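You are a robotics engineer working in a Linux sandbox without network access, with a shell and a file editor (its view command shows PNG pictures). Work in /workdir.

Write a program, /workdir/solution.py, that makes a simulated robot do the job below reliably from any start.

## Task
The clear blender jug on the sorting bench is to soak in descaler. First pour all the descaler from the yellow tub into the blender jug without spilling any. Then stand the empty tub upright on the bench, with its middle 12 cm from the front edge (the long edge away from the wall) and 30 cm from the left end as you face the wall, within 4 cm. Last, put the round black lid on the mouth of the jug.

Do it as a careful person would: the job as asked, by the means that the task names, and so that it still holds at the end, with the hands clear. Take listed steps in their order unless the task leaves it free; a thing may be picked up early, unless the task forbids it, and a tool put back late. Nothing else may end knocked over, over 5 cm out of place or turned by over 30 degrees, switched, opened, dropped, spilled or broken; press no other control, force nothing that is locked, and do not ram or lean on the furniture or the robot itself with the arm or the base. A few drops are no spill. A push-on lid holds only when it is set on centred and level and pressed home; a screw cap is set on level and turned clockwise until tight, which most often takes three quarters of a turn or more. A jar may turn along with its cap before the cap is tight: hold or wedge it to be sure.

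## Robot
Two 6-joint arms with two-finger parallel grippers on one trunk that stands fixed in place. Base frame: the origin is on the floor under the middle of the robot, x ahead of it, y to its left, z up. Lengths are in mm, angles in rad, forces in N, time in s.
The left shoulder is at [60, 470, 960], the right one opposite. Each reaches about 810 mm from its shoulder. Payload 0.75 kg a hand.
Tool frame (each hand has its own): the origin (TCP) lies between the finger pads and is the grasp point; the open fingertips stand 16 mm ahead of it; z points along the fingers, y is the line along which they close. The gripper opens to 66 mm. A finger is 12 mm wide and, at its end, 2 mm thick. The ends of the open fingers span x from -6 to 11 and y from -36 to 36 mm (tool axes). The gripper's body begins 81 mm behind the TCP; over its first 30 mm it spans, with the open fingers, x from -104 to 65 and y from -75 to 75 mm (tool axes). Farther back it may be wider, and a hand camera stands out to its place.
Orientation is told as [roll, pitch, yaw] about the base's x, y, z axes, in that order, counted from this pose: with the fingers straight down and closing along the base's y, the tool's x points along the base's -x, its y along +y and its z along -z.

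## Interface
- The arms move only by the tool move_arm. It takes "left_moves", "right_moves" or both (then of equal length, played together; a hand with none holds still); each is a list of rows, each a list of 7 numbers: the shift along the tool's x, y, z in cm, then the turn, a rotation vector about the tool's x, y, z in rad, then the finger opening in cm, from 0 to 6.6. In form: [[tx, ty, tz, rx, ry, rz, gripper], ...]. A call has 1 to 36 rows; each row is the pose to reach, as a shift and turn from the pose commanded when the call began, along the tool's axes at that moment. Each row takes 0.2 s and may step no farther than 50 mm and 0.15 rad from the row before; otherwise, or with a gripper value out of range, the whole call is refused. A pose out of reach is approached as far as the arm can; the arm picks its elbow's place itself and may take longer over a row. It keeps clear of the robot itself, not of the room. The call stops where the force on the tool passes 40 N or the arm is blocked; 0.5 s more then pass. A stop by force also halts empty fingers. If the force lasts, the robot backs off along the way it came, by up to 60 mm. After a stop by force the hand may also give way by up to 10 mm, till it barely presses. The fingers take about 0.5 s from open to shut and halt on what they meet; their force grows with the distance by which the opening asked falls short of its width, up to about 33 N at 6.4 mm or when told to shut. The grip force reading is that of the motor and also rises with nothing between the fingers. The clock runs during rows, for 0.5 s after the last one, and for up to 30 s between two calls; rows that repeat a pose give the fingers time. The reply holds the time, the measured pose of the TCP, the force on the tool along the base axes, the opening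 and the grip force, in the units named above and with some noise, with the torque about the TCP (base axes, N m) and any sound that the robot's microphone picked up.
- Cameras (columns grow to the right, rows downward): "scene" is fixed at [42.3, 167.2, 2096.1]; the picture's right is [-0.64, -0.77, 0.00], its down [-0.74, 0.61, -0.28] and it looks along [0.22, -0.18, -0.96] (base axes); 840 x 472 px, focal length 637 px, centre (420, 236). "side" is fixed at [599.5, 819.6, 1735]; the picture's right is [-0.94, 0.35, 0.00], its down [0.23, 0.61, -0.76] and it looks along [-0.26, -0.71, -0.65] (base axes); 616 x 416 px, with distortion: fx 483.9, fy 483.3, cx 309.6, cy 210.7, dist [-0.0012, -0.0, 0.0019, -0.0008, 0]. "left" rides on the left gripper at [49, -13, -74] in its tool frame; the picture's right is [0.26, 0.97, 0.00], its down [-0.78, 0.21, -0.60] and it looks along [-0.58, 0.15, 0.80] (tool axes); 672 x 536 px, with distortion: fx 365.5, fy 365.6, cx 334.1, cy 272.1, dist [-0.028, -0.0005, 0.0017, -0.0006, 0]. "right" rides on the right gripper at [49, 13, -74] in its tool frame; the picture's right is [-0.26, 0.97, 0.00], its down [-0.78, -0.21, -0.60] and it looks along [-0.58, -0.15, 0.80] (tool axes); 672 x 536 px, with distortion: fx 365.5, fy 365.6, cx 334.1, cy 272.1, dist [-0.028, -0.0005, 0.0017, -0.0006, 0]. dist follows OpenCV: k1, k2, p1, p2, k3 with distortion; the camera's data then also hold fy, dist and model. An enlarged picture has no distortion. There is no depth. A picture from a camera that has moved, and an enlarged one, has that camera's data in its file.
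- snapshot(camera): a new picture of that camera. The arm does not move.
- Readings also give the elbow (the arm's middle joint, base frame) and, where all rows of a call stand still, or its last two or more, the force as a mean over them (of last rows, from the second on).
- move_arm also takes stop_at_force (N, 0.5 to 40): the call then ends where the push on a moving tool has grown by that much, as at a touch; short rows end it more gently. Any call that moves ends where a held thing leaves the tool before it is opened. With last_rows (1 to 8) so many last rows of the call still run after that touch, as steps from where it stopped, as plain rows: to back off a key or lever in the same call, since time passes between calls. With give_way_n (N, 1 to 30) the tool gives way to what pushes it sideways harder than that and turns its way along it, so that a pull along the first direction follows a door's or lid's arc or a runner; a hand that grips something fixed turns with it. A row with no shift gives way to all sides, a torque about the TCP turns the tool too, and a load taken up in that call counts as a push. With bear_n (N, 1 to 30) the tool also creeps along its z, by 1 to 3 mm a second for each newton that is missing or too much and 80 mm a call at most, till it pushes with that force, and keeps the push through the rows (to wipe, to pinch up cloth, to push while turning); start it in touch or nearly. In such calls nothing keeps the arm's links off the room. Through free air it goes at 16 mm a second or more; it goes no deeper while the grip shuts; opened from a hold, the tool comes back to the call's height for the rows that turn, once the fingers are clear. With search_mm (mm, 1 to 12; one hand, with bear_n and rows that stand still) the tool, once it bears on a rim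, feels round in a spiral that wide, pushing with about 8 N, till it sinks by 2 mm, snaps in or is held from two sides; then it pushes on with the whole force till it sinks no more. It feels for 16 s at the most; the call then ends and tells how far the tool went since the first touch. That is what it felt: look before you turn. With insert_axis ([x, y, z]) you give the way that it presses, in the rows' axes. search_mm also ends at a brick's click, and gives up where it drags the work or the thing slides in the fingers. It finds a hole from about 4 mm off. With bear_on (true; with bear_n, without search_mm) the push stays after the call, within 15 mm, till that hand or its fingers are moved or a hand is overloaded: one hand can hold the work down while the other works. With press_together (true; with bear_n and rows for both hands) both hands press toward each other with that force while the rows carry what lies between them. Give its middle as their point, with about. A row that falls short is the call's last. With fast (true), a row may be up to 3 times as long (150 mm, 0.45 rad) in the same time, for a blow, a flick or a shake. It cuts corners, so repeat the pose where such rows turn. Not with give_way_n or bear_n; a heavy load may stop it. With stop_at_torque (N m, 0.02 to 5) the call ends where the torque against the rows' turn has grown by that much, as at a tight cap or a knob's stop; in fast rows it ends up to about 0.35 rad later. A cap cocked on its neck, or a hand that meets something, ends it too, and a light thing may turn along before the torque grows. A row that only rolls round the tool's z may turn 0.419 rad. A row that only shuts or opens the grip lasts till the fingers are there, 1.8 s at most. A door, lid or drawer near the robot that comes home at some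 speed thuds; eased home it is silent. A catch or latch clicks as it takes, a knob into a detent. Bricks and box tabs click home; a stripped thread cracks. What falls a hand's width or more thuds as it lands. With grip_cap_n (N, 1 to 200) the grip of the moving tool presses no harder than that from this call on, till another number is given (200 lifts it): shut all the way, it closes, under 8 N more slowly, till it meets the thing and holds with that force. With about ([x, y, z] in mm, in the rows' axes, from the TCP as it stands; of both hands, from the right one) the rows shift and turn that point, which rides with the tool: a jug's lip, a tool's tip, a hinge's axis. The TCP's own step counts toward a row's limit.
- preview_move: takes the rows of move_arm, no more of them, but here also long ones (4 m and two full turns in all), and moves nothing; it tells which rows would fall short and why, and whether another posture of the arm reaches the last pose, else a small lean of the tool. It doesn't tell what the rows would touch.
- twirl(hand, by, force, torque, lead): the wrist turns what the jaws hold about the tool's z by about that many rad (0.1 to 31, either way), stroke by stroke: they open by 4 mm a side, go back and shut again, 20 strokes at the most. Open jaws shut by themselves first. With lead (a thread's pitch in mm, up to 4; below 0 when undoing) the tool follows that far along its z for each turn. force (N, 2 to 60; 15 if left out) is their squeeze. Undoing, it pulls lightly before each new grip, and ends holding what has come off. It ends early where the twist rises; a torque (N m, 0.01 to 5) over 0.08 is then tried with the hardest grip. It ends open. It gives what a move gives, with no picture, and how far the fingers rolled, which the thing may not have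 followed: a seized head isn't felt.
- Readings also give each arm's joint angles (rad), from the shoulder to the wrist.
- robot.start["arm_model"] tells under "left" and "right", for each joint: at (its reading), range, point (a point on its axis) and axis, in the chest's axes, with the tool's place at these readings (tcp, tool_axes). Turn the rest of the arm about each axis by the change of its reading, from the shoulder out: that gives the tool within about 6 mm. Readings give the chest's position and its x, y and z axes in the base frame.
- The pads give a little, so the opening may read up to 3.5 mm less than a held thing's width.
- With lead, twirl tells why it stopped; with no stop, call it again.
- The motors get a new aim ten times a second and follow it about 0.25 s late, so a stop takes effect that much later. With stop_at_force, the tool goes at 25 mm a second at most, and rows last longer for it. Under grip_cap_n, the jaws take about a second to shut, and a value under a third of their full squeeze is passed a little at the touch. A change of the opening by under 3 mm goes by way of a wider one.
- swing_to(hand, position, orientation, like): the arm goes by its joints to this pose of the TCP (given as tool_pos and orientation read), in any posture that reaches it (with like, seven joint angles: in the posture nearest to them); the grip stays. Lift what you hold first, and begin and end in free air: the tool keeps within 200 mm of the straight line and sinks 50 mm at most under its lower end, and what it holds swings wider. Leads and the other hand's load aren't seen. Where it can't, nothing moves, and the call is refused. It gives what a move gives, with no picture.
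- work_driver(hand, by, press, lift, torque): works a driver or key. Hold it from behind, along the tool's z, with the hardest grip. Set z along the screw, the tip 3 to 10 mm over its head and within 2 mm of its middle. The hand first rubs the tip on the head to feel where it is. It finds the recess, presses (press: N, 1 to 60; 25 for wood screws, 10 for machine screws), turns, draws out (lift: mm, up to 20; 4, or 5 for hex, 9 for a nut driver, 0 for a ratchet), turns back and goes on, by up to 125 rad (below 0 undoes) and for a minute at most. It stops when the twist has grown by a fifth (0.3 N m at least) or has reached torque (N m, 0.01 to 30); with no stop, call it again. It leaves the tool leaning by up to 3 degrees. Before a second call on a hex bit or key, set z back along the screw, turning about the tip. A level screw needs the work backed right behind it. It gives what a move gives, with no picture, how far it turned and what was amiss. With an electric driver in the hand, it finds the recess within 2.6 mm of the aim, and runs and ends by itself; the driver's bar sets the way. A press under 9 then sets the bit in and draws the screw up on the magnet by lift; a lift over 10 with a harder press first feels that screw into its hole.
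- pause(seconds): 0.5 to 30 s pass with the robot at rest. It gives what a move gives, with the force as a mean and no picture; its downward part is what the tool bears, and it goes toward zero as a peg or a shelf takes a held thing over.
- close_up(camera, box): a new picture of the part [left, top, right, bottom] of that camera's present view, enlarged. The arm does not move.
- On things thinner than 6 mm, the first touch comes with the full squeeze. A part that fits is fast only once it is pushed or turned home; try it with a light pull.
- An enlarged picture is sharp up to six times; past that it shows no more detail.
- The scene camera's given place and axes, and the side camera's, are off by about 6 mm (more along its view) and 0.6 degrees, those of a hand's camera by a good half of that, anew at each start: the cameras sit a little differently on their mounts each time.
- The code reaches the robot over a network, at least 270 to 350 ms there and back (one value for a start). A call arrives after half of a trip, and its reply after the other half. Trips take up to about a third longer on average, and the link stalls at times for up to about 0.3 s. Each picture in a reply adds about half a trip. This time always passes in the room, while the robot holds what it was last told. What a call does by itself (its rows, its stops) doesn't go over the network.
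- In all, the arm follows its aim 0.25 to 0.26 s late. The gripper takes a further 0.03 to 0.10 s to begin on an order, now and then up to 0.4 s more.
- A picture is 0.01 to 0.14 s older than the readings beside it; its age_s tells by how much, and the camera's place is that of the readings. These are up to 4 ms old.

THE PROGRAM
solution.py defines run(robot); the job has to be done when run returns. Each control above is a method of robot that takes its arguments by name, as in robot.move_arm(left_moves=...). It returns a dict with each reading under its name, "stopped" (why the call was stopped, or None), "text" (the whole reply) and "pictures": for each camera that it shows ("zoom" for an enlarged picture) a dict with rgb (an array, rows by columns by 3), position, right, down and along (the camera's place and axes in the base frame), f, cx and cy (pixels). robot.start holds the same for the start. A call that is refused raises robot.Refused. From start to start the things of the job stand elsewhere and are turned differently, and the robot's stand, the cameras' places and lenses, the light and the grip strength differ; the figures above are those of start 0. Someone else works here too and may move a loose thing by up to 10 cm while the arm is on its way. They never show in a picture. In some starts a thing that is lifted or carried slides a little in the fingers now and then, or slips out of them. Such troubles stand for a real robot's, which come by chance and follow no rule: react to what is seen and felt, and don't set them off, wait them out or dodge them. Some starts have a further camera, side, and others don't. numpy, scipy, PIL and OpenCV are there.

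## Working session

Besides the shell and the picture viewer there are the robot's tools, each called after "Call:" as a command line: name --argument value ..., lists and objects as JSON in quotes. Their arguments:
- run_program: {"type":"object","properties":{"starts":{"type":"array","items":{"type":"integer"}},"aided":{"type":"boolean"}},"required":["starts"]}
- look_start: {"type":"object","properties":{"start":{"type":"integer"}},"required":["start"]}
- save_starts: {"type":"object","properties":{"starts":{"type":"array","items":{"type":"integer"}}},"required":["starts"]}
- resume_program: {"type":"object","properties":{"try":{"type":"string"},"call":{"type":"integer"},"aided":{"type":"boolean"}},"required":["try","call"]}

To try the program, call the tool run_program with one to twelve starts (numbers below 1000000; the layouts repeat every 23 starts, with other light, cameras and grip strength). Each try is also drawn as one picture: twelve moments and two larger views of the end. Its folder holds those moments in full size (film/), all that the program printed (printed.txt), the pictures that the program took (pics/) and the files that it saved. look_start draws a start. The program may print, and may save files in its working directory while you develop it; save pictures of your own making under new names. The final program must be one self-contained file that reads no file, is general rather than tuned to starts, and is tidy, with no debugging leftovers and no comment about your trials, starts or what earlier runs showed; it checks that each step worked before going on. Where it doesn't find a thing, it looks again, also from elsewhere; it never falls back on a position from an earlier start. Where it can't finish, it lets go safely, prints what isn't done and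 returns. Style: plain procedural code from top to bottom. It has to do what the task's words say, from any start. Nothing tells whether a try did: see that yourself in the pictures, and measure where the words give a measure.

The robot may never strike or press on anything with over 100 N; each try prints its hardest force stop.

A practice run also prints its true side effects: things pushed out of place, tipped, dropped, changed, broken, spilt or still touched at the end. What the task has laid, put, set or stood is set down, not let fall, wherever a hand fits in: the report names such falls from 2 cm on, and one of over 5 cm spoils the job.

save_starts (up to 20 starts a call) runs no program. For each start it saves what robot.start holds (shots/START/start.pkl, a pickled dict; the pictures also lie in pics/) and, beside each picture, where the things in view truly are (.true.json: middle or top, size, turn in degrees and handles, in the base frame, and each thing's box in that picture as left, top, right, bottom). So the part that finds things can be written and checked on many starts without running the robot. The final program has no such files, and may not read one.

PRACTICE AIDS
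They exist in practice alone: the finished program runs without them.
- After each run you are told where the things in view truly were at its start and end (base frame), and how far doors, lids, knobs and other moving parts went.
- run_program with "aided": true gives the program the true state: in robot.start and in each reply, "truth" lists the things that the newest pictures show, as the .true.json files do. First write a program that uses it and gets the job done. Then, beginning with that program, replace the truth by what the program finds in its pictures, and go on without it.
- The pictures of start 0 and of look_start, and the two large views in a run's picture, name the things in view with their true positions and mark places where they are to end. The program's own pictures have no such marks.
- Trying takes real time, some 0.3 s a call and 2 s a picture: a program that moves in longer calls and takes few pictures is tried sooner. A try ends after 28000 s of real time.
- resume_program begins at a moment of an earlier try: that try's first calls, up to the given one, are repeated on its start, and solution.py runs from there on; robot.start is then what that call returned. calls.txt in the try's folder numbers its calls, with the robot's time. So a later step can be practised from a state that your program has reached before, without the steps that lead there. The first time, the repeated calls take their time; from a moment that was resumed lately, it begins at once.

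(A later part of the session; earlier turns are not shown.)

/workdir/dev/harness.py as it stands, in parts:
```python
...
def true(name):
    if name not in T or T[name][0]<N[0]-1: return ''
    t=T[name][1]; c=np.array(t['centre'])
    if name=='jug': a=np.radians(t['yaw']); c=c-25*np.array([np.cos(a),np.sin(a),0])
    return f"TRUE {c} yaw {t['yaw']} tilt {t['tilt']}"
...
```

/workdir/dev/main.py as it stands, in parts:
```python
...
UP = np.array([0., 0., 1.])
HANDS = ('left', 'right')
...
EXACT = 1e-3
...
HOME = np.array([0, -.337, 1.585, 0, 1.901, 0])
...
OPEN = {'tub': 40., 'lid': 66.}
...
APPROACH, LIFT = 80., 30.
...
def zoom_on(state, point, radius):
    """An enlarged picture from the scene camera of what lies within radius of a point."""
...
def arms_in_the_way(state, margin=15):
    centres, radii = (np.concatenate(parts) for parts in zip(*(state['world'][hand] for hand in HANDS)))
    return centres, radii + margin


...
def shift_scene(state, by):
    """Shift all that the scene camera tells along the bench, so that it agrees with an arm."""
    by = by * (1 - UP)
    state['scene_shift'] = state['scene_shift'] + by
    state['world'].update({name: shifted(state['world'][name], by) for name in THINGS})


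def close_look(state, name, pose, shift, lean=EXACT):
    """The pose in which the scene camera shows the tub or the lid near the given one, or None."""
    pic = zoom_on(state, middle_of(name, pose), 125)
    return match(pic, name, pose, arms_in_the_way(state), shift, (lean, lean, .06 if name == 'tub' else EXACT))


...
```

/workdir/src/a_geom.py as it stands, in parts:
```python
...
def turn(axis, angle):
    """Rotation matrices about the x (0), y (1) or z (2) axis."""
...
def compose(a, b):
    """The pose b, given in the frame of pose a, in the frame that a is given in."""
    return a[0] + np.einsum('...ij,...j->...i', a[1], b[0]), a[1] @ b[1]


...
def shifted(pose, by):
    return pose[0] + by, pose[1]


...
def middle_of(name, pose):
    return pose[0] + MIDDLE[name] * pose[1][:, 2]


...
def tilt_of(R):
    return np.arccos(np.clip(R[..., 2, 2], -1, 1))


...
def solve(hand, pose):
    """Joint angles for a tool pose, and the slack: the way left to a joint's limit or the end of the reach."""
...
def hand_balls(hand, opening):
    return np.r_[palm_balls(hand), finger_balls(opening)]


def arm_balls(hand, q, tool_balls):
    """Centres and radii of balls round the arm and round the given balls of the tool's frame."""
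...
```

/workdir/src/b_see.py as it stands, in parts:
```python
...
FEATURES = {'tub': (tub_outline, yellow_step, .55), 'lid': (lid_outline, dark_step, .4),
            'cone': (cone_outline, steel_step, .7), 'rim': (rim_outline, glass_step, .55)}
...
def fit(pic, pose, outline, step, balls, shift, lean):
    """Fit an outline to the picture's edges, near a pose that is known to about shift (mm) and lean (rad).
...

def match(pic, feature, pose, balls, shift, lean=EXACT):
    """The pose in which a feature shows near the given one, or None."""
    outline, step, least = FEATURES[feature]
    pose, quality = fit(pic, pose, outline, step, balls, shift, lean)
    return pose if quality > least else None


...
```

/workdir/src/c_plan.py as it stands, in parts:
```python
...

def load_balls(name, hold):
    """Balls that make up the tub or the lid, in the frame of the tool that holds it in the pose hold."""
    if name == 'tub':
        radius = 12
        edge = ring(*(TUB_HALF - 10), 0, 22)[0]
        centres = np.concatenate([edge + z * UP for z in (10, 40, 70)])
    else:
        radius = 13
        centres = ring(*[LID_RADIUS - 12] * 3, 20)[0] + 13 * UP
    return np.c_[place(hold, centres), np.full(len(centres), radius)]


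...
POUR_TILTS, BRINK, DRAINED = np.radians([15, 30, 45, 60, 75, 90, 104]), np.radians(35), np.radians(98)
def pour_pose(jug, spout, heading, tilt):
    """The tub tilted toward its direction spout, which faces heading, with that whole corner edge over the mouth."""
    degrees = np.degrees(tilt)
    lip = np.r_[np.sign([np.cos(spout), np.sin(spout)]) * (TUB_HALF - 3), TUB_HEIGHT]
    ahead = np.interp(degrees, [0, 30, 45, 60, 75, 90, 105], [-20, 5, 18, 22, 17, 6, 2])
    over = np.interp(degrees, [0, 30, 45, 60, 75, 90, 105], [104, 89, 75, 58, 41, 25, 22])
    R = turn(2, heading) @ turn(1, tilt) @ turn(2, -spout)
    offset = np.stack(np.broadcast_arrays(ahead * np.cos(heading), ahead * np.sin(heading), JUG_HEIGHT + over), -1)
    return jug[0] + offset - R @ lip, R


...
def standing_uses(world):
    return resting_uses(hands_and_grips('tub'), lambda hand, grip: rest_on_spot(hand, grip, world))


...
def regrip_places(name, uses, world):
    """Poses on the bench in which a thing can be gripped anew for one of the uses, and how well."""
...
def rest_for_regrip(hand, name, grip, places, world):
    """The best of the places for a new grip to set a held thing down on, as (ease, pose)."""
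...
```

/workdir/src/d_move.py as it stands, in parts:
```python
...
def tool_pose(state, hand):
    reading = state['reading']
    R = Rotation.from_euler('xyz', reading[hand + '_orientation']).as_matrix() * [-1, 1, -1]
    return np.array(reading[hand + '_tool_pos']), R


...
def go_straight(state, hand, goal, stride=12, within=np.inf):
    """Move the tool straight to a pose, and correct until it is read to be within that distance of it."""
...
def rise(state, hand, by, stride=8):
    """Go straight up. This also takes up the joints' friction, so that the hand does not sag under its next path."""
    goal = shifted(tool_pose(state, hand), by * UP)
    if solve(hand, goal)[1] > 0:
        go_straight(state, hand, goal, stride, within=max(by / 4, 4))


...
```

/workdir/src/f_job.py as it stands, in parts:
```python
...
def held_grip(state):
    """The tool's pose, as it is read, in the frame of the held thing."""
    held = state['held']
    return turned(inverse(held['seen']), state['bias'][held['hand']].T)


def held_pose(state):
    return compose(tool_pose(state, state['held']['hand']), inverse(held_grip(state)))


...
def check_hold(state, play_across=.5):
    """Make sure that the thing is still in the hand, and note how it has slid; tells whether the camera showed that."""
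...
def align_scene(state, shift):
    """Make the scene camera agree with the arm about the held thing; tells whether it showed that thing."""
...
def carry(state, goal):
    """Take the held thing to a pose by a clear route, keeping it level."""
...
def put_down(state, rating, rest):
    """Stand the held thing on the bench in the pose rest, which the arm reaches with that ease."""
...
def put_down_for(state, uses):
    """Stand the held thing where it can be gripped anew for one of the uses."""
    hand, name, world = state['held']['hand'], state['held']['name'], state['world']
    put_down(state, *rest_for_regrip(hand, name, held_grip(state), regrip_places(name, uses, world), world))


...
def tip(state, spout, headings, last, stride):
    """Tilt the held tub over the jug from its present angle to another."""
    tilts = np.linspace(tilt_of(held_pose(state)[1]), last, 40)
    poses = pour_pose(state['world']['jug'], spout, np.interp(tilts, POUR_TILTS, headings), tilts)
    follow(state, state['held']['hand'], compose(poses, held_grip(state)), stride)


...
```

```bash
cd /workdir && cat src/d_move.py src/e_look.py
```

```text
# ---------------------------------------------------------------- moving

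def tool_pose(state, hand):
    reading = state['reading']
    R = Rotation.from_euler('xyz', reading[hand + '_orientation']).as_matrix() * [-1, 1, -1]
    return np.array(reading[hand + '_tool_pos']), R


def joints(state, hand):
    return solve(hand, tool_pose(state, hand))[0]


def pressed(state, hand):
    """Whether the hand bears on something below it: it is pushed up harder than the joints' friction accounts for."""
    lever = tool_pose(state, hand)[0] - SHOULDER[hand]
    return np.cross(lever, state['reading'][hand + '_wrist_force']) @ unit(np.cross(lever, UP)) > 5500


def take_in(state, reading):
    state['reading'] = reading
    for hand in HANDS:
        state['world'][hand] = arm_balls(hand, joints(state, hand), hand_balls(hand, reading[hand + '_gripper_width']))


def play(state, hand, poses):
    """One call that takes the tool through the poses, counted from where it is read to be."""
    p, R = compose(inverse(tool_pose(state, hand)), poses)
    rows = np.c_[p / 10, Rotation.from_matrix(R).as_rotvec(), np.full(len(p), state['opening'][hand] / 10)]
    try:
        take_in(state, state['robot'].move_arm(**{hand + '_moves': rows.tolist()}))
    except state['robot'].Refused as refusal:
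        raise Trouble(f'a move was refused: {refusal}')
    if state['reading']['stopped']:
        raise Trouble(f"the {hand} arm stopped: {state['reading']['stopped']}")


def nudge(state, hand, by, rows=1):
    p, R = tool_pose(state, hand)
    play(state, hand, (p + np.outer(np.arange(1, rows + 1) / rows, by), np.array([R] * rows)))


def follow(state, hand, path, stride):
    """Move along a path of tool poses by at most stride a row, easing in and out of every call."""
    turns = Rotation.from_matrix(path[1])
    steps = np.maximum(np.linalg.norm(np.diff(path[0], axis=0), axis=1), 280 * (turns[:-1].inv() * turns[1:]).magnitude())
    gone = np.r_[0, np.cumsum(steps + 1e-3)]
    calls = int(np.ceil(1.5 * gone[-1] / stride / 36))
    t = np.linspace(0, 1, max(int(np.ceil(1.5 * gone[-1] / stride / calls)), 3) + 1)
    for call in range(calls):
        s = (call + t * t * (3 - 2 * t)) / calls * gone[-1]
        p = np.stack([np.interp(s, gone, axis) for axis in path[0].T], -1)
        R = Slerp(gone, turns)(np.minimum(s, gone[-1])).as_matrix()
        now = tool_pose(state, hand)
        fading = 1 - t[:, None]
        p, R = p + fading * (now[0] - p[0]), rotation(fading * Rotation.from_matrix(now[1] @ R[0].T).as_rotvec()) @ R
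        play(state, hand, (p[1:], R[1:]))


def go_straight(state, hand, goal, stride=12, within=np.inf):
    """Move the tool straight to a pose, and correct until it is read to be within that distance of it."""
    for _ in range(8):
        now = tool_pose(state, hand)
        follow(state, hand, (np.array([now[0], goal[0]]), np.array([now[1], goal[1]])), stride)
        if np.linalg.norm(tool_pose(state, hand)[0] - goal[0]) < within or pressed(state, hand):
            break


def rise(state, hand, by, stride=8):
    """Go straight up. This also takes up the joints' friction, so that the hand does not sag under its next path."""
    goal = shifted(tool_pose(state, hand), by * UP)
    if solve(hand, goal)[1] > 0:
        go_straight(state, hand, goal, stride, within=max(by / 4, 4))


def travel(state, hand, goal):
    """Take an empty hand to a tool pose by a clear route."""
    path = route(hand, joints(state, hand), solve(hand, goal)[0], hand_balls(hand, state['opening'][hand]),
                 state['world'])
    if path is None:
        raise Trouble(f'the {hand} arm finds no clear route')
    follow(state, hand, path, 32)
    go_straight(state, hand, goal, within=10)


def back_off(state, hand):
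    """Draw an open hand back from the thing between its fingers, as far as the arm comfortably goes."""
    rise(state, hand, 8)
    ways = backed_off(tool_pose(state, hand), np.arange(10, APPROACH + 1, 10)[:, None])
    reach = np.cumprod(solve(hand, ways)[1] > 0).sum()
    if reach:
        go_straight(state, hand, (ways[0][reach - 1], ways[1]))


def go_home(state):
    for hand in HANDS:
        if np.abs(joints(state, hand) - HOME).max() > .15:
            travel(state, hand, forward(hand, HOME)[0])


def lower(state, hand, most):
    """Go down in short steps, by at most this much, until the hand stops following; tells whether it did."""
    heights, started = [tool_pose(state, hand)[0][2]], False
    while heights[0] - heights[-1] < most:
        nudge(state, hand, -2.5 * UP)
        heights.append(tool_pose(state, hand)[0][2])
        if len(heights) > 3:
            if heights[-4] - heights[-1] < 3.5 and (started or len(heights) > 14):
                return True
            started = started or heights[-4] - heights[-1] > 5
    return False


# ---------------------------------------------------------------- looking

def scene_eye(state):
    return state['scene']['position'] + state['scene_shift']


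def scene_picture(state):
    return dict(state['robot'].snapshot(camera='scene')['pictures']['scene'], position=scene_eye(state))


def zoom_on(state, point, radius):
    """An enlarged picture from the scene camera of what lies within radius of a point."""
    scene = dict(state['scene'], position=scene_eye(state))
    size = np.array(scene['rgb'].shape[1::-1])
    half = size * min(radius * scene['f'] / np.linalg.norm(point - scene['position']) / size[1], .5)
    middle = np.clip(project(scene, point), half, size - half)
    reply = state['robot'].close_up(camera='scene', box=np.r_[middle - half, middle + half].tolist())
    return dict(reply['pictures']['zoom'], position=scene['position'])


def hand_camera(state, hand):
    """A hand's camera in the tool's frame, corrected by where the last reading's picture shows the fingers."""
    reading = state['reading']
    pic = carried(reading['pictures'][hand], inverse(tool_pose(state, hand)))
    fingers, quality = fit(pic, ORIGIN, lambda eye: finger_outline(eye, reading[hand + '_gripper_width']), dark_step,
                           (np.zeros((0, 3)), np.zeros(0)), 4, .006)
    return carried(pic, inverse(fingers)) if quality > .8 else pic


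def hand_view(state, hand, frame):
    """A picture from a hand's camera, and the balls round its fingers, for the hand in the pose frame."""
    pic = dict(state['cameras'][hand], rgb=state['robot'].snapshot(camera=hand)['pictures'][hand]['rgb'])
    fingers = finger_balls(state['reading'][hand + '_gripper_width'])
    return carried(pic, frame), (place(frame, fingers[:, :3]), fingers[:, 3] + 3)


def arms_in_the_way(state, margin=15):
    centres, radii = (np.concatenate(parts) for parts in zip(*(state['world'][hand] for hand in HANDS)))
    return centres, radii + margin


def with_load(balls, name, pose):
    """The balls, and one more round the tub or the lid in a pose."""
    return np.r_[balls[0], [middle_of(name, pose)]], np.r_[balls[1], 90 if name == 'tub' else 80]


def shift_scene(state, by):
    """Shift all that the scene camera tells along the bench, so that it agrees with an arm."""
    by = by * (1 - UP)
    state['scene_shift'] = state['scene_shift'] + by
    state['world'].update({name: shifted(state['world'][name], by) for name in THINGS})


def close_look(state, name, pose, shift, lean=EXACT):
    """The pose in which the scene camera shows the tub or the lid near the given one, or None."""
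    pic = zoom_on(state, middle_of(name, pose), 125)
    return match(pic, name, pose, arms_in_the_way(state), shift, (lean, lean, .06 if name == 'tub' else EXACT))


def look_at_jug(state, jug, balls, shift):
    """The pose in which the scene camera shows the jug's cone or rim near the given one, or None."""
    pic = zoom_on(state, jug[0] + 130 * UP, 140)
    cone = match(pic, 'cone', jug, balls, (shift, shift, EXACT))
    if share_in_view(pic['position'], 'rim', cone or jug, balls) < .4:
        return cone
    return match(pic, 'rim', cone or jug, balls, (3, 3, EXACT)) or cone


def views(state):
    """Pictures of the bench: twice from the scene camera, then from each hand, held high over it."""
    for _ in range(2):
        yield scene_picture(state)
    for hand, side in zip(HANDS, (1, -1)):
        home = forward(hand, HOME)[0]
        go_straight(state, hand, (np.array([260., side * 230, 1230]), turn(2, -side * .7) @ home[1]), 25)
        pic = hand_view(state, hand, tool_pose(state, hand))[0]
        go_straight(state, hand, home, 25)
        yield pic


def search(state, pic, found):
    """Add what a picture shows to the things found so far."""
    balls, level = arms_in_the_way(state), (15, 15, EXACT)
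    if 'tub' not in found and (tub := find_tub(pic)):
        found['tub'] = close_look(state, 'tub', tub, level) or tub
    if 'tub' not in found and 'bench' not in found:
        return
    wood = wood_tone(pic, found.get('tub', found.get('bench'))[0])
    if 'bench' not in found and (bench := find_bench(pic, wood)):
        found['bench'] = bench
    if 'bench' not in found:
        return
    if 'jug' not in found and (jug := find_jug(pic, found['bench'], balls)) and (jug := look_at_jug(state, jug, balls, 15)):
        found['jug'] = on_bench(jug[0], handle_yaw(pic, jug))
    if 'lid' not in found and (lid := find_lid(pic, found['bench'], wood, balls)):
        found['lid'] = close_look(state, 'lid', lid, level) or lid
    things = [found[name] for name in ('tub', 'jug', 'lid') if name in found]
    if 'scale' not in found and (scale := find_scale(pic, found['bench'], wood, balls, things)):
        found['scale'] = scale


def survey(state, names):
    """Find the named things anew, with the arms out of the way."""
    go_home(state)
    found = {name: pose for name, pose in state['world'].items() if name in THINGS and name not in names}
    for pic in views(state):
        search(state, pic, found)
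        if len(found) == len(THINGS):
            state['world'].update(found)
            return
    raise Trouble('cannot find the ' + ' and the '.join(name for name in THINGS if name not in found))


def sight(state, hand, name, pose, shift, lean):
    """Where a hand's camera shows the tub or the lid to stand near a pose, or None.

    The thing stands level, so any slant that it shows tells how the hand is turned from its reading: its bias.
    """
    tool = turned(tool_pose(state, hand), state['bias'][hand])
    pic, fingers = hand_view(state, hand, tool)
    seen = match(pic, name, pose, fingers, shift, (lean, lean, lean if name == 'tub' else EXACT))
    if seen is None:
        return None
    error = pose[1] @ seen[1].T
    state['bias'][hand] = state['bias'][hand] @ tool[1].T @ error @ tool[1]
    return tool[0] + error @ (seen[0] - tool[0]), pose[1]
```

```bash
cd /workdir && cat src/f_job.py; cat dev/harness.py
```

```text
# ---------------------------------------------------------------- picking up, carrying and setting down

def held_grip(state):
    """The tool's pose, as it is read, in the frame of the held thing."""
    held = state['held']
    return turned(inverse(held['seen']), state['bias'][held['hand']].T)


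def held_pose(state):
    return compose(tool_pose(state, state['held']['hand']), inverse(held_grip(state)))


def gripping(state, hand, name):
    low, high = (1, 8) if name == 'tub' else (42, 56)
    return low < state['reading'][hand + '_gripper_width'] < high


def set_fingers(state, hand, opening):
    state['opening'][hand] = opening
    nudge(state, hand, np.zeros(3), 4)


def check_hold(state, play_across=.5):
    """Make sure that the thing is still in the hand, and note how it has slid; tells whether the camera showed that."""
    held = state['held']
    if not gripping(state, held['hand'], held['name']):
        raise Trouble(f"the {held['name']} has slipped from the fingers")
    pic, fingers = hand_view(state, held['hand'], ORIGIN)
    for shift, lean in ((2, .03), (7, .12)):
        seen = match(pic, held['name'], held['seen'], fingers, (shift, play_across, shift),
                     (play_across / 100, lean, play_across / 100))
        if seen:
            held['seen'] = seen
            return True
    return False


def align_scene(state, shift):
    """Make the scene camera agree with the arm about the held thing; tells whether it showed that thing."""
    pose, name = held_pose(state), state['held']['name']
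    seen = close_look(state, name, pose, (shift, shift, 1), .04)
    if seen:
        shift_scene(state, middle_of(name, pose) - middle_of(name, seen))
    return seen is not None


def first_sight(state, name, hand, grip, pose):
    """Look at a thing from a little way off, with the scene camera and the hand's; gives its pose as the arm has it."""
    travel(state, hand, look_pose(hand, name, pose, grip, state['world']))
    shown = share_in_view(scene_eye(state), name, pose, arms_in_the_way(state)) > .3
    there = close_look(state, name, pose, (5, 5, EXACT)) if shown else pose
    if there is None or np.linalg.norm(there[0] - pose[0]) > 10:
        raise Trouble(f'the {name} is no longer where it was')
    seen = sight(state, hand, name, pose, (16, 16, 10), .05)
    if seen is None:
        raise Trouble(f'the {hand} camera does not show the {name} where it should be')
    if shown:
        shift_scene(state, seen[0] - there[0])
    state['world'][name] = np.r_[seen[0][:2], pose[0][2]], pose[1]
    return seen


def pick_up(state, name, hand, grip, pose):
    """Grip a thing that stands in a pose, guided by the hand's camera, and lift it."""
    def way_in(short):
        return turned(backed_off(compose(pose, grip), short), state['bias'][hand].T)

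    state['opening'][hand], state['bias'][hand] = OPEN[name], np.eye(3)
    state['last_grip'] = name, hand, pose[1] @ grip[1]
    pose = first_sight(state, name, hand, grip, pose)
    travel(state, hand, way_in(APPROACH))
    for short, shift, lean in ((55, 5, .02), (25, 3, .01), (6, 2, .007)):
        go_straight(state, hand, way_in(short), 10, within=4)
        seen = sight(state, hand, name, pose, shift, lean)
        if seen is None and short > 50:
            raise Trouble(f'the {hand} camera has lost sight of the {name}')
        pose = seen or pose
    go_straight(state, hand, way_in(0), 8, within=2.5)
    if np.linalg.norm(tool_pose(state, hand)[0] - way_in(0)[0]) > 6:
        raise Trouble(f'the fingers do not get to their place on the {name}')
    set_fingers(state, hand, 0.)
    seen = compose(inverse(turned(tool_pose(state, hand), state['bias'][hand])), pose)
    state['held'] = {'hand': hand, 'name': name, 'seen': seen}
    if not gripping(state, hand, name):
        raise Trouble(f'the fingers missed the {name}')
    check_hold(state, play_across=2)
    rise(state, hand, LIFT)
    check_hold(state)
    align_scene(state, 10)


def carry(state, goal):
    """Take the held thing to a pose by a clear route, keeping it level."""
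    hand, name, grip = state['held']['hand'], state['held']['name'], held_grip(state)
    rise(state, hand, 6)
    q, slack = solve(hand, compose(goal, grip))
    path = slack > 0 and route(hand, joints(state, hand), q, laden_balls(hand, name, grip), state['world'], (name,), inverse(grip))
    if not path:
        raise Trouble(f'there is no clear route for the {name}')
    follow(state, hand, path, 18)
    check_hold(state)


def bring(state, goal, stride=10, within=np.inf):
    """Take the held thing straight to a pose."""
    go_straight(state, state['held']['hand'], compose(goal, held_grip(state)), stride, within)


def let_go(state):
    hand, name = state['held']['hand'], state['held']['name']
    if gripping(state, hand, name):
        state['world'][name] = held_pose(state)
    state['held'] = None
    set_fingers(state, hand, OPEN[name])
    back_off(state, hand)


def put_down(state, rating, rest):
    """Stand the held thing on the bench in the pose rest, which the arm reaches with that ease."""
    if rating < .05:
        raise Trouble(f"there is no room to set the {state['held']['name']} down")
    carry(state, shifted(rest, LIFT * UP))
    bring(state, shifted(rest, 18 * UP), within=4)
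    if not lower(state, state['held']['hand'], 40):
        raise Trouble(f"the {state['held']['name']} does not come to rest on the bench")
    let_go(state)


def put_down_for(state, uses):
    """Stand the held thing where it can be gripped anew for one of the uses."""
    hand, name, world = state['held']['hand'], state['held']['name'], state['world']
    put_down(state, *rest_for_regrip(hand, name, held_grip(state), regrip_places(name, uses, world), world))


def take(state, name, find_uses):
    """Pick a thing up with a grip that suits its use, after shifting it on the bench if it stands badly for that."""
    world = state['world']
    uses = find_uses(world)
    plan = choose(name, uses, world, state['failed'])
    if plan is None or plan[0] < .55:
        detour = choose(name, detour_uses(name, uses, world), world, state['failed'])
        if detour and (plan is None or detour[0] > plan[0] + .2):
            pick_up(state, name, *detour[1:4])
            put_down_for(state, uses)
            survey(state, LOOSE)
            plan = choose(name, find_uses(world), world, state['failed'])
    if plan is None:
        raise Trouble(f'the {name} is out of reach')
    pick_up(state, name, *plan[1:4])


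def jug_share(state, balls):
    return np.mean([share_in_view(scene_eye(state), part, state['world']['jug'], balls) for part in ('cone', 'rim')])


def lookout_near(state, goal):
    """A pose for the held thing near goal in which it and the arm hide little of the jug from the scene camera."""
    hand, name, grip = state['held']['hand'], state['held']['name'], held_grip(state)
    offsets = np.concatenate([np.zeros((1, 3))] + [r * turn(2, YAWS[::3])[:, :, 0] for r in (50, 90, 130, 170)])
    poses = goal[0] + offsets, np.array([goal[1]] * len(offsets))
    q, rating = ease(hand, compose(poses, grip), laden_balls(hand, name, grip), state['world'], (name,))
    merit = np.full(len(q), -1.)
    for k in np.nonzero((rating > .3) & (np.abs(q - q[0]).max(1) < 1))[0]:
        centres, radii = arm_balls(hand, q[k], hand_balls(hand, WIDTH[name]))
        share = jug_share(state, with_load((centres, radii + 15), name, one_of(poses, k)))
        merit[k] = min(share, .8) - np.linalg.norm(offsets[k]) / 800
    return one_of(poses, merit.argmax())


def jug_has_stayed(state):
    """Look at the jug past the held thing and note where it is; tells whether that is about where it was."""
    world, before = state['world'], state['world']['jug']
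    balls = with_load(arms_in_the_way(state), state['held']['name'], held_pose(state))
    if jug_share(state, balls) < .25:
        return True
    jug = look_at_jug(state, before, balls, 5)
    if jug is None:
        pic = scene_picture(state)
        jug = find_jug(pic, world['bench'], balls)
        jug = jug and look_at_jug(state, jug, balls, 12)
        if jug is None:
            raise Trouble('the jug is no longer where it was')
        jug = on_bench(jug[0], handle_yaw(pic, jug))
    world['jug'] = jug
    return np.linalg.norm(jug[0] - before[0]) < 12


# ---------------------------------------------------------------- the job

def tip(state, spout, headings, last, stride):
    """Tilt the held tub over the jug from its present angle to another."""
    tilts = np.linspace(tilt_of(held_pose(state)[1]), last, 40)
    poses = pour_pose(state['world']['jug'], spout, np.interp(tilts, POUR_TILTS, headings), tilts)
    follow(state, state['held']['hand'], compose(poses, held_grip(state)), stride)


def aim_tub(state):
    """Bring the tub over the jug and tilt it to just short of pouring; gives the spout and headings, or None."""
    rating, spout, headings = best_pour(state['held']['hand'], held_grip(state), state['world'])
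    if rating < .1:
        raise Trouble('this grip does not reach the jug')
    carry(state, lookout_near(state, pour_pose(state['world']['jug'], spout, headings[0], POUR_TILTS[0])))
    align_scene(state, 10)
    if not jug_has_stayed(state):
        return None
    bring(state, pour_pose(state['world']['jug'], spout, headings[0], POUR_TILTS[0]), within=6)
    tip(state, spout, headings, BRINK, 12)
    if not check_hold(state) | align_scene(state, 8):
        raise Trouble('no camera shows how the tub hangs over the jug')
    if not jug_has_stayed(state):
        return None
    bring(state, pour_pose(state['world']['jug'], spout, np.interp(BRINK, POUR_TILTS, headings), BRINK), within=4)
    return spout, headings


def empty_tub(state, spout, headings):
    """Tip the tub past level, let it drain, and tip it back whatever happens; tells whether it was past level."""
    try:
        for stride in (7, 5):
            tip(state, spout, headings, POUR_TILTS[-1], stride)
            take_in(state, state['robot'].pause(seconds=4))
            check_hold(state)
            if tilt_of(held_pose(state)[1]) > DRAINED:
                return True
        return False
    finally:
        tip(state, spout, headings, POUR_TILTS[0], 20)


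def pour_descaler(state):
    survey(state, LOOSE)
    take(state, 'tub', pouring_uses)
    for _ in range(2):
        aim = aim_tub(state) or aim_tub(state) or aim_tub(state)
        if aim is None:
            raise Trouble('the jug does not stay in place')
        if not empty_tub(state, *aim):
            raise Trouble('the tub does not tip far enough')
        check_hold(state)
        tub = held_pose(state)
        if not shows_liquid(zoom_on(state, middle_of('tub', tub), 125), tub, arms_in_the_way(state)):
            return


def tub_on_spot(world):
    spot = place(world['bench'], TUB_SPOT[None])[0]
    return np.linalg.norm((world['tub'][0] - spot)[:2]) < 30


def stand_tub(state):
    world = state['world']
    if state['held'] and rest_on_spot(state['held']['hand'], held_grip(state), world)[0] < .1:
        put_down_for(state, standing_uses(world))
    if not state['held']:
        survey(state, ('tub',))
        if tub_on_spot(world):
            return
        take(state, 'tub', standing_uses)
    put_down(state, *rest_on_spot(state['held']['hand'], held_grip(state), world))
    survey(state, ('tub',))
    if not tub_on_spot(world):
        raise Trouble('the tub stands off its spot')


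def aim_lid(state):
    """Bring the lid to hover level over the middle of the jug's mouth; tells whether the jug has stayed meanwhile."""
    world = state['world']
    rating, (seat, R) = rest_on_jug(state['held']['hand'], held_grip(state), world, scene_eye(state))
    if rating < .05:
        raise Trouble('this grip does not reach the jug')
    carry(state, lookout_near(state, (seat + (LIFT + 5) * UP, R)))
    if not jug_has_stayed(state):
        return False
    bring(state, (seat_of(world['jug']) + (LIFT + 3) * UP, R), within=4)
    check_hold(state)
    for shift, height in ((8, 25), (4, 20), (3, 18), (3, 17)):
        if not align_scene(state, shift):
            raise Trouble('the scene camera does not show the lid over the jug')
        if height < 20 and np.linalg.norm((held_pose(state)[0] - world['jug'][0])[:2]) < 1.5:
            break
        bring(state, (seat_of(world['jug']) + height * UP, R), 6, within=1.5)
    return True


def seat_lid(state):
    """Lower the held lid into the jug's mouth; if it stops short of its seat, lift it off again."""
    hand = state['held']['hand']
    if lower(state, hand, 35) and held_pose(state)[0][2] < seat_of(state['world']['jug'])[2] + 7:
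        return True
    rise(state, hand, LIFT)
    return False


def cover_jug(state):
    world = state['world']
    if world['lid'][0][2] < BENCH_Z + 100:
        survey(state, ('jug', 'lid'))
    take(state, 'lid', lambda world: covering_uses(world, scene_eye(state)))
    world['lid'] = on_bench(world['lid'][0])
    if not any(aim_lid(state) and seat_lid(state) for _ in range(4)):
        raise Trouble('the lid does not go into the mouth of the jug')
    let_go(state)
    go_home(state)
    seat = seat_of(world['jug'])
    lid = close_look(state, 'lid', (seat, np.eye(3)), (5, 5, EXACT), .05)
    world['lid'] = lid or on_bench(seat)
    if lid is None or np.linalg.norm(lid[0] - seat) > 5 or tilt_of(lid[1]) > .07:
        raise Trouble('the lid does not sit in the mouth of the jug')


def clear_away(state):
    """Stand whatever is held on the bench, open the hands and take them home."""
    held, world = state['held'], state['world']
    if held and gripping(state, held['hand'], held['name']):
        spots = bench_spots(world)
        costs = np.linalg.norm(spots - world[held['name']][0], axis=1) / 1000
        put_down(state, *best_rest(held['hand'], held['name'], held_grip(state), spots, costs, world))
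    elif held:
        let_go(state)
    for hand in HANDS:
        if 'bench' in world and clearance(hand, joints(state, hand), finger_balls(0), world) < 15:
            back_off(state, hand)
    go_home(state)


def attempt(step, state):
    """Run a step; tells whether it worked."""
    try:
        step(state)
    except Trouble as trouble:
        print(f'Trouble: {trouble}.')
        return False
    return True


def run(robot):
    state = {'robot': robot, 'world': {}, 'held': None, 'opening': dict.fromkeys(HANDS, OPEN['lid']),
             'scene': robot.start['pictures']['scene'], 'scene_shift': np.zeros(3), 'failed': [], 'bias': {}}
    take_in(state, robot.start)
    state['cameras'] = {hand: hand_camera(state, hand) for hand in HANDS}
    steps = [('pour the descaler into the jug', pour_descaler), ('stand the tub on its spot', stand_tub),
             ('put the lid on the jug', cover_jug), ('leave the tub on its spot', stand_tub)]
    tries_left = 8
    while steps and tries_left:
        state['last_grip'] = None
        if attempt(steps[0][1], state):
            steps.pop(0)
            continue
        state['failed'] += [state['last_grip']] if state['last_grip'] else []
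        tries_left = tries_left - 1 if any(attempt(clear_away, state) for _ in range(4)) else 0
    for what, _ in steps:
        print(f'Not done: {what}.')
"""Runs main.run with a log of what it believes, beside the truth where the run is aided. The truth is never used."""
import sys,time; sys.path.insert(0,'/workdir/dev')
import numpy as np, cv2, main as M
from PIL import Image
from scipy.spatial.transform import Rotation
np.set_printoptions(precision=1,suppress=True,linewidth=220)
NAMES={'flat cell tub':'tub','blender jug':'jug','blender lid':'lid'}
LOG=open('log.txt','w'); T={}; N=[0,0]; S=[None]; AIM=[None]
def log(*a): print(*a,file=LOG,flush=True)
def rv(R): return np.degrees(Rotation.from_matrix(R).as_rotvec())
class Spy:
    def __init__(s,r): s.r=r; s.start=r.start; s.Refused=r.Refused; s.note(r.start)
    def note(s,rep):
        for t in rep.get('truth') or []:
            if t['name'] in NAMES: T[NAMES[t['name']]]=(N[0],t)
    def __getattr__(s,k):
        def f(**kw):
            N[0]+=1; rep=getattr(s.r,k)(**kw); s.note(rep)
            if k=='move_arm':
                h=[x for x in kw if 'moves' in x][0][:-6]; rows=np.array(kw[h+'_moves'])
                log(f'   #{N[0]} {h} n{len(rows)} t{rep["time_s"]}',np.array(rep[h+'_tool_pos']),'miss',np.array(rep[h+'_tool_pos'])-AIM[0][0][-1],'%.1f'%np.linalg.norm(rv(M.tool_pose({'reading':rep},h)[1]@AIM[0][1][-1].T)),'F',np.array(rep[h+'_wrist_force']),'w',rep[h+'_gripper_width'],rep[h+'_finger_force'],rep['stopped'] or '',*[v for k2,v in rep.items() if 'sound' in k2 or 'hear' in k2])
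            return rep
        return f
def true(name):
    if name not in T or T[name][0]<N[0]-1: return ''
    t=T[name][1]; c=np.array(t['centre'])
    if name=='jug': a=np.radians(t['yaw']); c=c-25*np.array([np.cos(a),np.sin(a),0])
    return f"TRUE {c} yaw {t['yaw']} tilt {t['tilt']}"
def centre(name,pose): return pose[0]+pose[1][:,2]*{'tub':40,'lid':19.5}.get(name,103)
def wrap(name,after=None,before=None):
    f=getattr(M,name)
    def g(*a,**k):
        if before: before(*a,**k)
        r=f(*a,**k)
        if after: after(r,*a,**k)
        return r
    setattr(M,name,g)
def on_fit(r,pic,pose,outline,step,balls,shift,lean):
    name=outline.__name__[:-8] or 'fingers'; N[1]+=1
    X,uv,_=M.outline_in_view(pic,r[0],outline,balls)
    im=((pic['rgb']/255.)**.75*255).astype(np.uint8)
    for u in uv[::2]: cv2.circle(im,(int(u[0]*8-4),int(u[1]*8-4)),10,(255,0,0),-1,cv2.LINE_AA,3)
    Image.fromarray(im).save(f'fit{N[0]:03d}_{name}.jpg',quality=85)
    log(f' fit #{N[0]} {name} {"hand" if "dist" in pic else "scene"} q {r[1]:.2f} n {len(X)} d',centre(name,r[0])-centre(name,pose),rv(r[0][1]@pose[1].T),'at',centre(name,r[0]),'tilt %.1f'%np.degrees(M.tilt_of(r[0][1])),true({'cone':'jug','rim':'jug'}.get(name,name)))
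def on_held(tag):
    def f(r,state,*a,**k):
        if state['held']:
            n=state['held']['name']; p=M.held_pose(state)
            log(f'{tag} {r}: held {n}',centre(n,p),'tilt %.1f'%np.degrees(M.tilt_of(p[1])),true(n),'bias',rv(state['bias'][state['held']['hand']]),'shift',state['scene_shift'])
    return f
def on_choose(r,name,uses,world,failed):
    log('choose',name,len(uses),None if r is None else (round(float(r[0]),2),r[1],r[2][0],'lean %.0f'%np.degrees(np.pi-M.tilt_of(r[2][1])),'up' if r[2][1][2,0]>0 else 'dn',r[4][0]))
def on_survey(r,state,names):
    for n in M.THINGS: log('survey',n,state['world'][n][0],'yaw %.0f'%rv(state['world'][n][1])[2],true(n))
wrap('play',before=lambda st,h,p: AIM.__setitem__(0,p)); wrap('fit',on_fit); wrap('choose',on_choose); wrap('survey',on_survey)
for n in ('check_hold','align_scene'): wrap(n,on_held(n))
for n in ('pick_up','travel','empty_tub','seat_lid','carry','put_down','lower','let_go','aim_tub','aim_lid','tip','go_home','clear_away','jug_has_stayed','pour_descaler','stand_tub','cover_jug'):
    wrap(n,before=lambda *a,n=n,**k: log(f'== {n} #{N[0]}'))
wrap('lower',lambda r,state,*a: (S[0].snapshot(camera='scene') if 'truth' in S[0].start else 0,on_held('lowered')(r,state)))
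wrap('sight',lambda r,state,hand,name,*a: log('sight',name,r and centre(name,r),true(name),'bias',rv(state['bias'][hand])))
def on_liquid(r,pic,tub,balls): log('liquid',r); Image.fromarray(pic['rgb']).save(f'liq{N[0]:03d}.jpg')
wrap('shows_liquid',on_liquid)
wrap('best_pour',lambda r,hand,grip,world: log('pour rating %.2f'%r[0]) if sys._getframe(2).f_code.co_name=='aim_tub' else 0)
def run(robot):
    t=time.time(); S[0]=Spy(robot); M.print=lambda *a: (print(*a),log('PRINT',*a))
    M.run(S[0]); print('real %.0f s, calls %d'%(time.time()-t,N[0]))
```

```bash
cd /workdir && cp -r src src_v3 && df -h . | tail -1 && python3 - <<'E'
import re
def sub(f,a,b):
    s=open(f).read(); assert s.count(a)==1,(f,a,s.count(a)); open(f,'w').write(s.replace(a,b))
# 1
sub('src/c_plan.py','''def load_balls(name, hold):''','''def with_arms_home(world):
    return dict(world, **{hand: arm_balls(hand, HOME, hand_balls(hand, OPEN['lid'])) for hand in HANDS})


def load_balls(name, hold):''')
sub('src/f_job.py','''    put_down(state, *rest_for_regrip(hand, name, held_grip(state), regrip_places(name, uses, world), world))''',
'''    places = regrip_places(name, uses, with_arms_home(world))
    put_down(state, *rest_for_regrip(hand, name, held_grip(state), places, world))''')
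sub('src/f_job.py','put_down_for(state, standing_uses(world))','put_down_for(state, standing_uses(with_arms_home(world)))')
# 2
sub('src/c_plan.py','[104, 89, 75, 58, 41, 25, 22]','[104, 89, 75, 60, 46, 32, 28]')
sub('src/f_job.py','''def tip(state, spout, headings, last, stride):
    """Tilt the held tub over the jug from its present angle to another."""
    tilts = np.linspace(tilt_of(held_pose(state)[1]), last, 40)
    poses = pour_pose(state['world']['jug'], spout, np.interp(tilts, POUR_TILTS, headings), tilts)
''','''def tip(state, spout, headings, last, stride, higher=0):
    """Tilt the held tub over the jug from its present angle to another; where it is steep, it goes this much higher."""
    tilts = np.linspace(tilt_of(held_pose(state)[1]), last, 40)
    poses = pour_pose(state['world']['jug'], spout, np.interp(tilts, POUR_TILTS, headings), tilts)
    poses = shifted(poses, higher * np.outer(np.sin(tilts) ** 2, UP))
''')
sub('src/f_job.py','''            check_hold(state)
            if tilt_of(held_pose(state)[1]) > DRAINED:
                return True
        return False
    finally:
        tip(state, spout, headings, POUR_TILTS[0], 20)''','''            check_hold(state)
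            align_scene(state, 8)
            if tilt_of(held_pose(state)[1]) > DRAINED:
                return True
        return False
    finally:
        rise(state, state['held']['hand'], 20)
        tip(state, spout, headings, POUR_TILTS[0], 14, higher=20)''')
# 3
sub('src/f_job.py','''    """Make the scene camera agree with the arm about the held thing; tells whether it showed that thing."""
    pose, name = held_pose(state), state['held']['name']
    seen = close_look(state, name, pose, (shift, shift, 1), .04)
    if seen:
        shift_scene(state, middle_of(name, pose) - middle_of(name, seen))
    return seen is not None
''','''    """Make the scene camera agree with the arm about the held thing; tells whether it showed that thing.

    A marked slant about the line between the fingers means that the thing has turned in them.
    """
    held, balls = state['held'], arms_in_the_way(state)
    name, pinch = held['name'], tool_pose(state, held['hand'])[1][:, 1]
    pic = zoom_on(state, middle_of(name, held_pose(state)), 125)
    for _ in range(3):
        pose = held_pose(state)
        seen = match(pic, name, pose, balls, (shift, shift, 1), .04, widen=name == 'tub')
        if seen is None:
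            return False
        slant = Rotation.from_matrix(seen[1] @ pose[1].T).as_rotvec() @ pinch
        if name == 'lid' or abs(slant) < .06:
            break
        held['seen'] = compose((np.zeros(3), turn(1, slant)), held['seen'])
    shift_scene(state, middle_of(name, pose) - middle_of(name, seen))
    return True
''')
# 4
sub('src/b_see.py','''def match(pic, feature, pose, balls, shift, lean=EXACT):
    """The pose in which a feature shows near the given one, or None."""
    outline, step, least = FEATURES[feature]
    pose, quality = fit(pic, pose, outline, step, balls, shift, lean)
    return pose if quality > least else None
''','''def match(pic, feature, pose, balls, shift, lean=EXACT, widen=False):
    """The pose in which a feature shows near the given one, or None. With widen, a much better one may lie farther off."""
    outline, step, least = FEATURES[feature]
    best, quality = fit(pic, pose, outline, step, balls, shift, lean)
    if widen and quality < .8:
        far, far_quality = fit(pic, pose, outline, step, balls, np.multiply(shift, 3), np.multiply(lean, 4))
        if far_quality > quality + .2:
            best, quality = far, far_quality
    return best if quality > least else None
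''')
sub('src/f_job.py','''    for shift, lean in ((2, .03), (7, .12)):
        seen = match(pic, held['name'], held['seen'], fingers, (shift, play_across, shift),
                     (play_across / 100, lean, play_across / 100))
        if seen:
            held['seen'] = seen
            return True
    return False
''','''    seen = match(pic, held['name'], held['seen'], fingers, (2, play_across, 2),
                 (play_across / 100, .03, play_across / 100), widen=True)
    held['seen'] = seen or held['seen']
    return seen is not None
''')
# 5
sub('src/d_move.py','''    if solve(hand, goal)[1] > 0:
        go_straight(state, hand, goal, stride, within=max(by / 4, 4))
''','''    for _ in range(8 if solve(hand, goal)[1] > 0 else 0):
        go_straight(state, hand, goal, stride)
        if tool_pose(state, hand)[0][2] > goal[0][2] - max(by / 4, 4):
            break
''')
sub('src/f_job.py','''    carry(state, shifted(rest, LIFT * UP))
''','''    carry(state, shifted(rest, LIFT * UP))
    align_scene(state, 10)
''')
sub('dev/harness.py','''    Image.fromarray(im).save(f'fit{N[0]:03d}_{name}.jpg',quality=85)
''','''    Image.fromarray(im).save(f'fit{N[0]:03d}_{name}.jpg',quality=85)
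    if not os.path.exists(f'fit{N[0]:03d}_{name}.pkl'): pickle.dump((dict(pic,rgb=cv2.imencode('.png',pic['rgb'])[1]),pose,balls,shift,lean,r,true({'cone':'jug','rim':'jug'}.get(name,name))),open(f'fit{N[0]:03d}_{name}.pkl','wb'))
''')
sub('dev/harness.py','import sys,time;','import sys,time,os,pickle;')
E
python3 dev/build.py; cat dev/t1.py; ls runs | tail -3; du -sh runs
```

```text
/dev/vda        252G  2.3G   79G   3% /
import sys,time,pickle; sys.path.insert(0,'dev')
from main import *
from util import truth
import plan
np.set_printoptions(precision=1,suppress=True,linewidth=200)
def yaw(R): return np.arctan2(R[1,0],R[0,0])
def dy(a,b,per): return round(float((np.degrees(a-b)+per/2)%per-per/2),1)
for s in map(int,sys.argv[1:]) if sys.argv[1:] else range(40):
    st=pickle.load(open(f'shots/{s}/start.pkl','rb')); pic=st['pictures']['scene']; W=plan.world(truth(s))
    B=[arm_balls(h,np.delete(st[h+'_joint angles'],2)*JOINT_SIGN[h],hand_balls(h,66)) for h in HANDS]
    balls=np.concatenate([b[0] for b in B]),np.concatenate([b[1] for b in B])+15
    t=time.time()
    tub0=find_tub(pic); tub,qt=fit(pic,tub0,tub_outline,yellow_step,balls,(6,6,1),(.01,.01,.08)); wood=wood_tone(pic,tub[0]); bench=find_bench(pic,wood)
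    jug=find_jug(pic,bench,balls); jug,qj=fit(pic,jug,cone_outline,steel_step,balls,(4,4,.1),1e-3); jy=handle_yaw(pic,jug)
    lid=find_lid(pic,bench,wood,balls); lid,ql=fit(pic,lid,lid_outline,dark_step,balls,(6,6,1),.01); scale=find_scale(pic,bench,wood,balls,[tub,jug,lid])
    e=(tub[0]-W['tub'][0])[:2]
    f=lambda p,k:(p[0]-W[k][0])[:2]-e
    print(s,"bench",f(bench,"bench"),dy(yaw(bench[1]),W["bench"][1],360),"scale",f(scale,"scale"),round(time.time()-t,1),end=" | " if s%2==0 else "\n")
015_start3
015_start6
016_start6
497M	runs
```

Call:
run_program --starts '[1]' --aided true

```text
start 1: the program ran to its end; ended at 342 s after 145 calls; force stops 0; side effects: none; picture: runs/017_start1/film.png
truly, at the start (base frame, mm): flat cell tub middle [336.0, -175.0, 900.0], turned 11.0 degrees; blender jug middle [340.0, 50.0, 963.0], turned -158.0 degrees; sorting bench top [480.0, -220.0, 860.0], turned -90.0 degrees; blender lid middle [631.0, -14.0, 879.0], turned -91.0 degrees; scrap scale tare button middle [294.0, -450.0, 924.0], slid to -0.0 (shut 0.0, open 2.0); scrap scale middle [398.0, -390.0, 990.0], turned -90.0 degrees; breaker board till switch middle [646.0, -355.0, 1235.0], turned to 44.0 degrees (shut 0.0, open 44.0); breaker board test switch middle [646.0, -305.0, 1235.0], turned to 44.0 degrees (shut 0.0, open 44.0); breaker board motors switch middle [646.0, -255.0, 1235.0], turned to 44.0 degrees (shut 0.0, open 44.0); workshop light wall switch middle [714.0, -550.0, 1245.0], turned to 44.0 degrees (shut 0.0, open 44.0); breaker board video switch middle [646.0, -205.0, 1235.0], turned to 44.0 degrees (shut 0.0, open 44.0)
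truly, at the end (base frame, mm): flat cell tub middle [353.0, -145.0, 900.0], turned 21.0 degrees; blender jug middle [340.0, 50.0, 963.0], turned -158.0 degrees; sorting bench top [480.0, -220.0, 860.0], turned -90.0 degrees; blender lid middle [363.0, 61.0, 1072.0], turned -71.0 degrees; scrap scale tare button middle [294.0, -450.0, 924.0], slid to -0.0 (shut 0.0, open 2.0); scrap scale middle [398.0, -390.0, 990.0], turned -90.0 degrees; breaker board till switch middle [646.0, -355.0, 1235.0], turned to 44.0 degrees (shut 0.0, open 44.0); breaker board test switch middle [646.0, -305.0, 1235.0], turned to 44.0 degrees (shut 0.0, open 44.0); breaker board motors switch middle [646.0, -255.0, 1235.0], turned to 44.0 degrees (shut 0.0, open 44.0); workshop light wall switch middle [714.0, -550.0, 1245.0], turned to 44.0 degrees (shut 0.0, open 44.0); breaker board video switch middle [646.0, -205.0, 1235.0], turned to 44.0 degrees (shut 0.0, open 44.0)
truly, parts that move: scrap scale tare button slides from 0 (shut) to 2 (open) mm: -0 at the start, -0 to -0 on the way, -0 at the end; breaker board till switch turns from 0 (shut) to 44 (open) degrees: 44 at the start, 44 to 44 on the way, 44 at the end; breaker board test switch turns from 0 (shut) to 44 (open) degrees: 44 at the start, 44 to 44 on the way, 44 at the end; breaker board motors switch turns from 0 (shut) to 44 (open) degrees: 44 at the start, 44 to 44 on the way, 44 at the end; workshop light wall switch turns from 0 (shut) to 44 (open) degrees: 44 at the start, 44 to 44 on the way, 44 at the end; breaker board video switch turns from 0 (shut) to 44 (open) degrees: 44 at the start, 44 to 44 on the way, 44 at the end; breaker board desk switch turns from 0 (shut) to 44 (open) degrees: 44 at the start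, 44 to 44 on the way, 44 at the end; breaker board main switch turns from 0 (shut) to 44 (open) degrees: 44 at the start, 44 to 44 on the way, 44 at the end
real 801 s, calls 145
```

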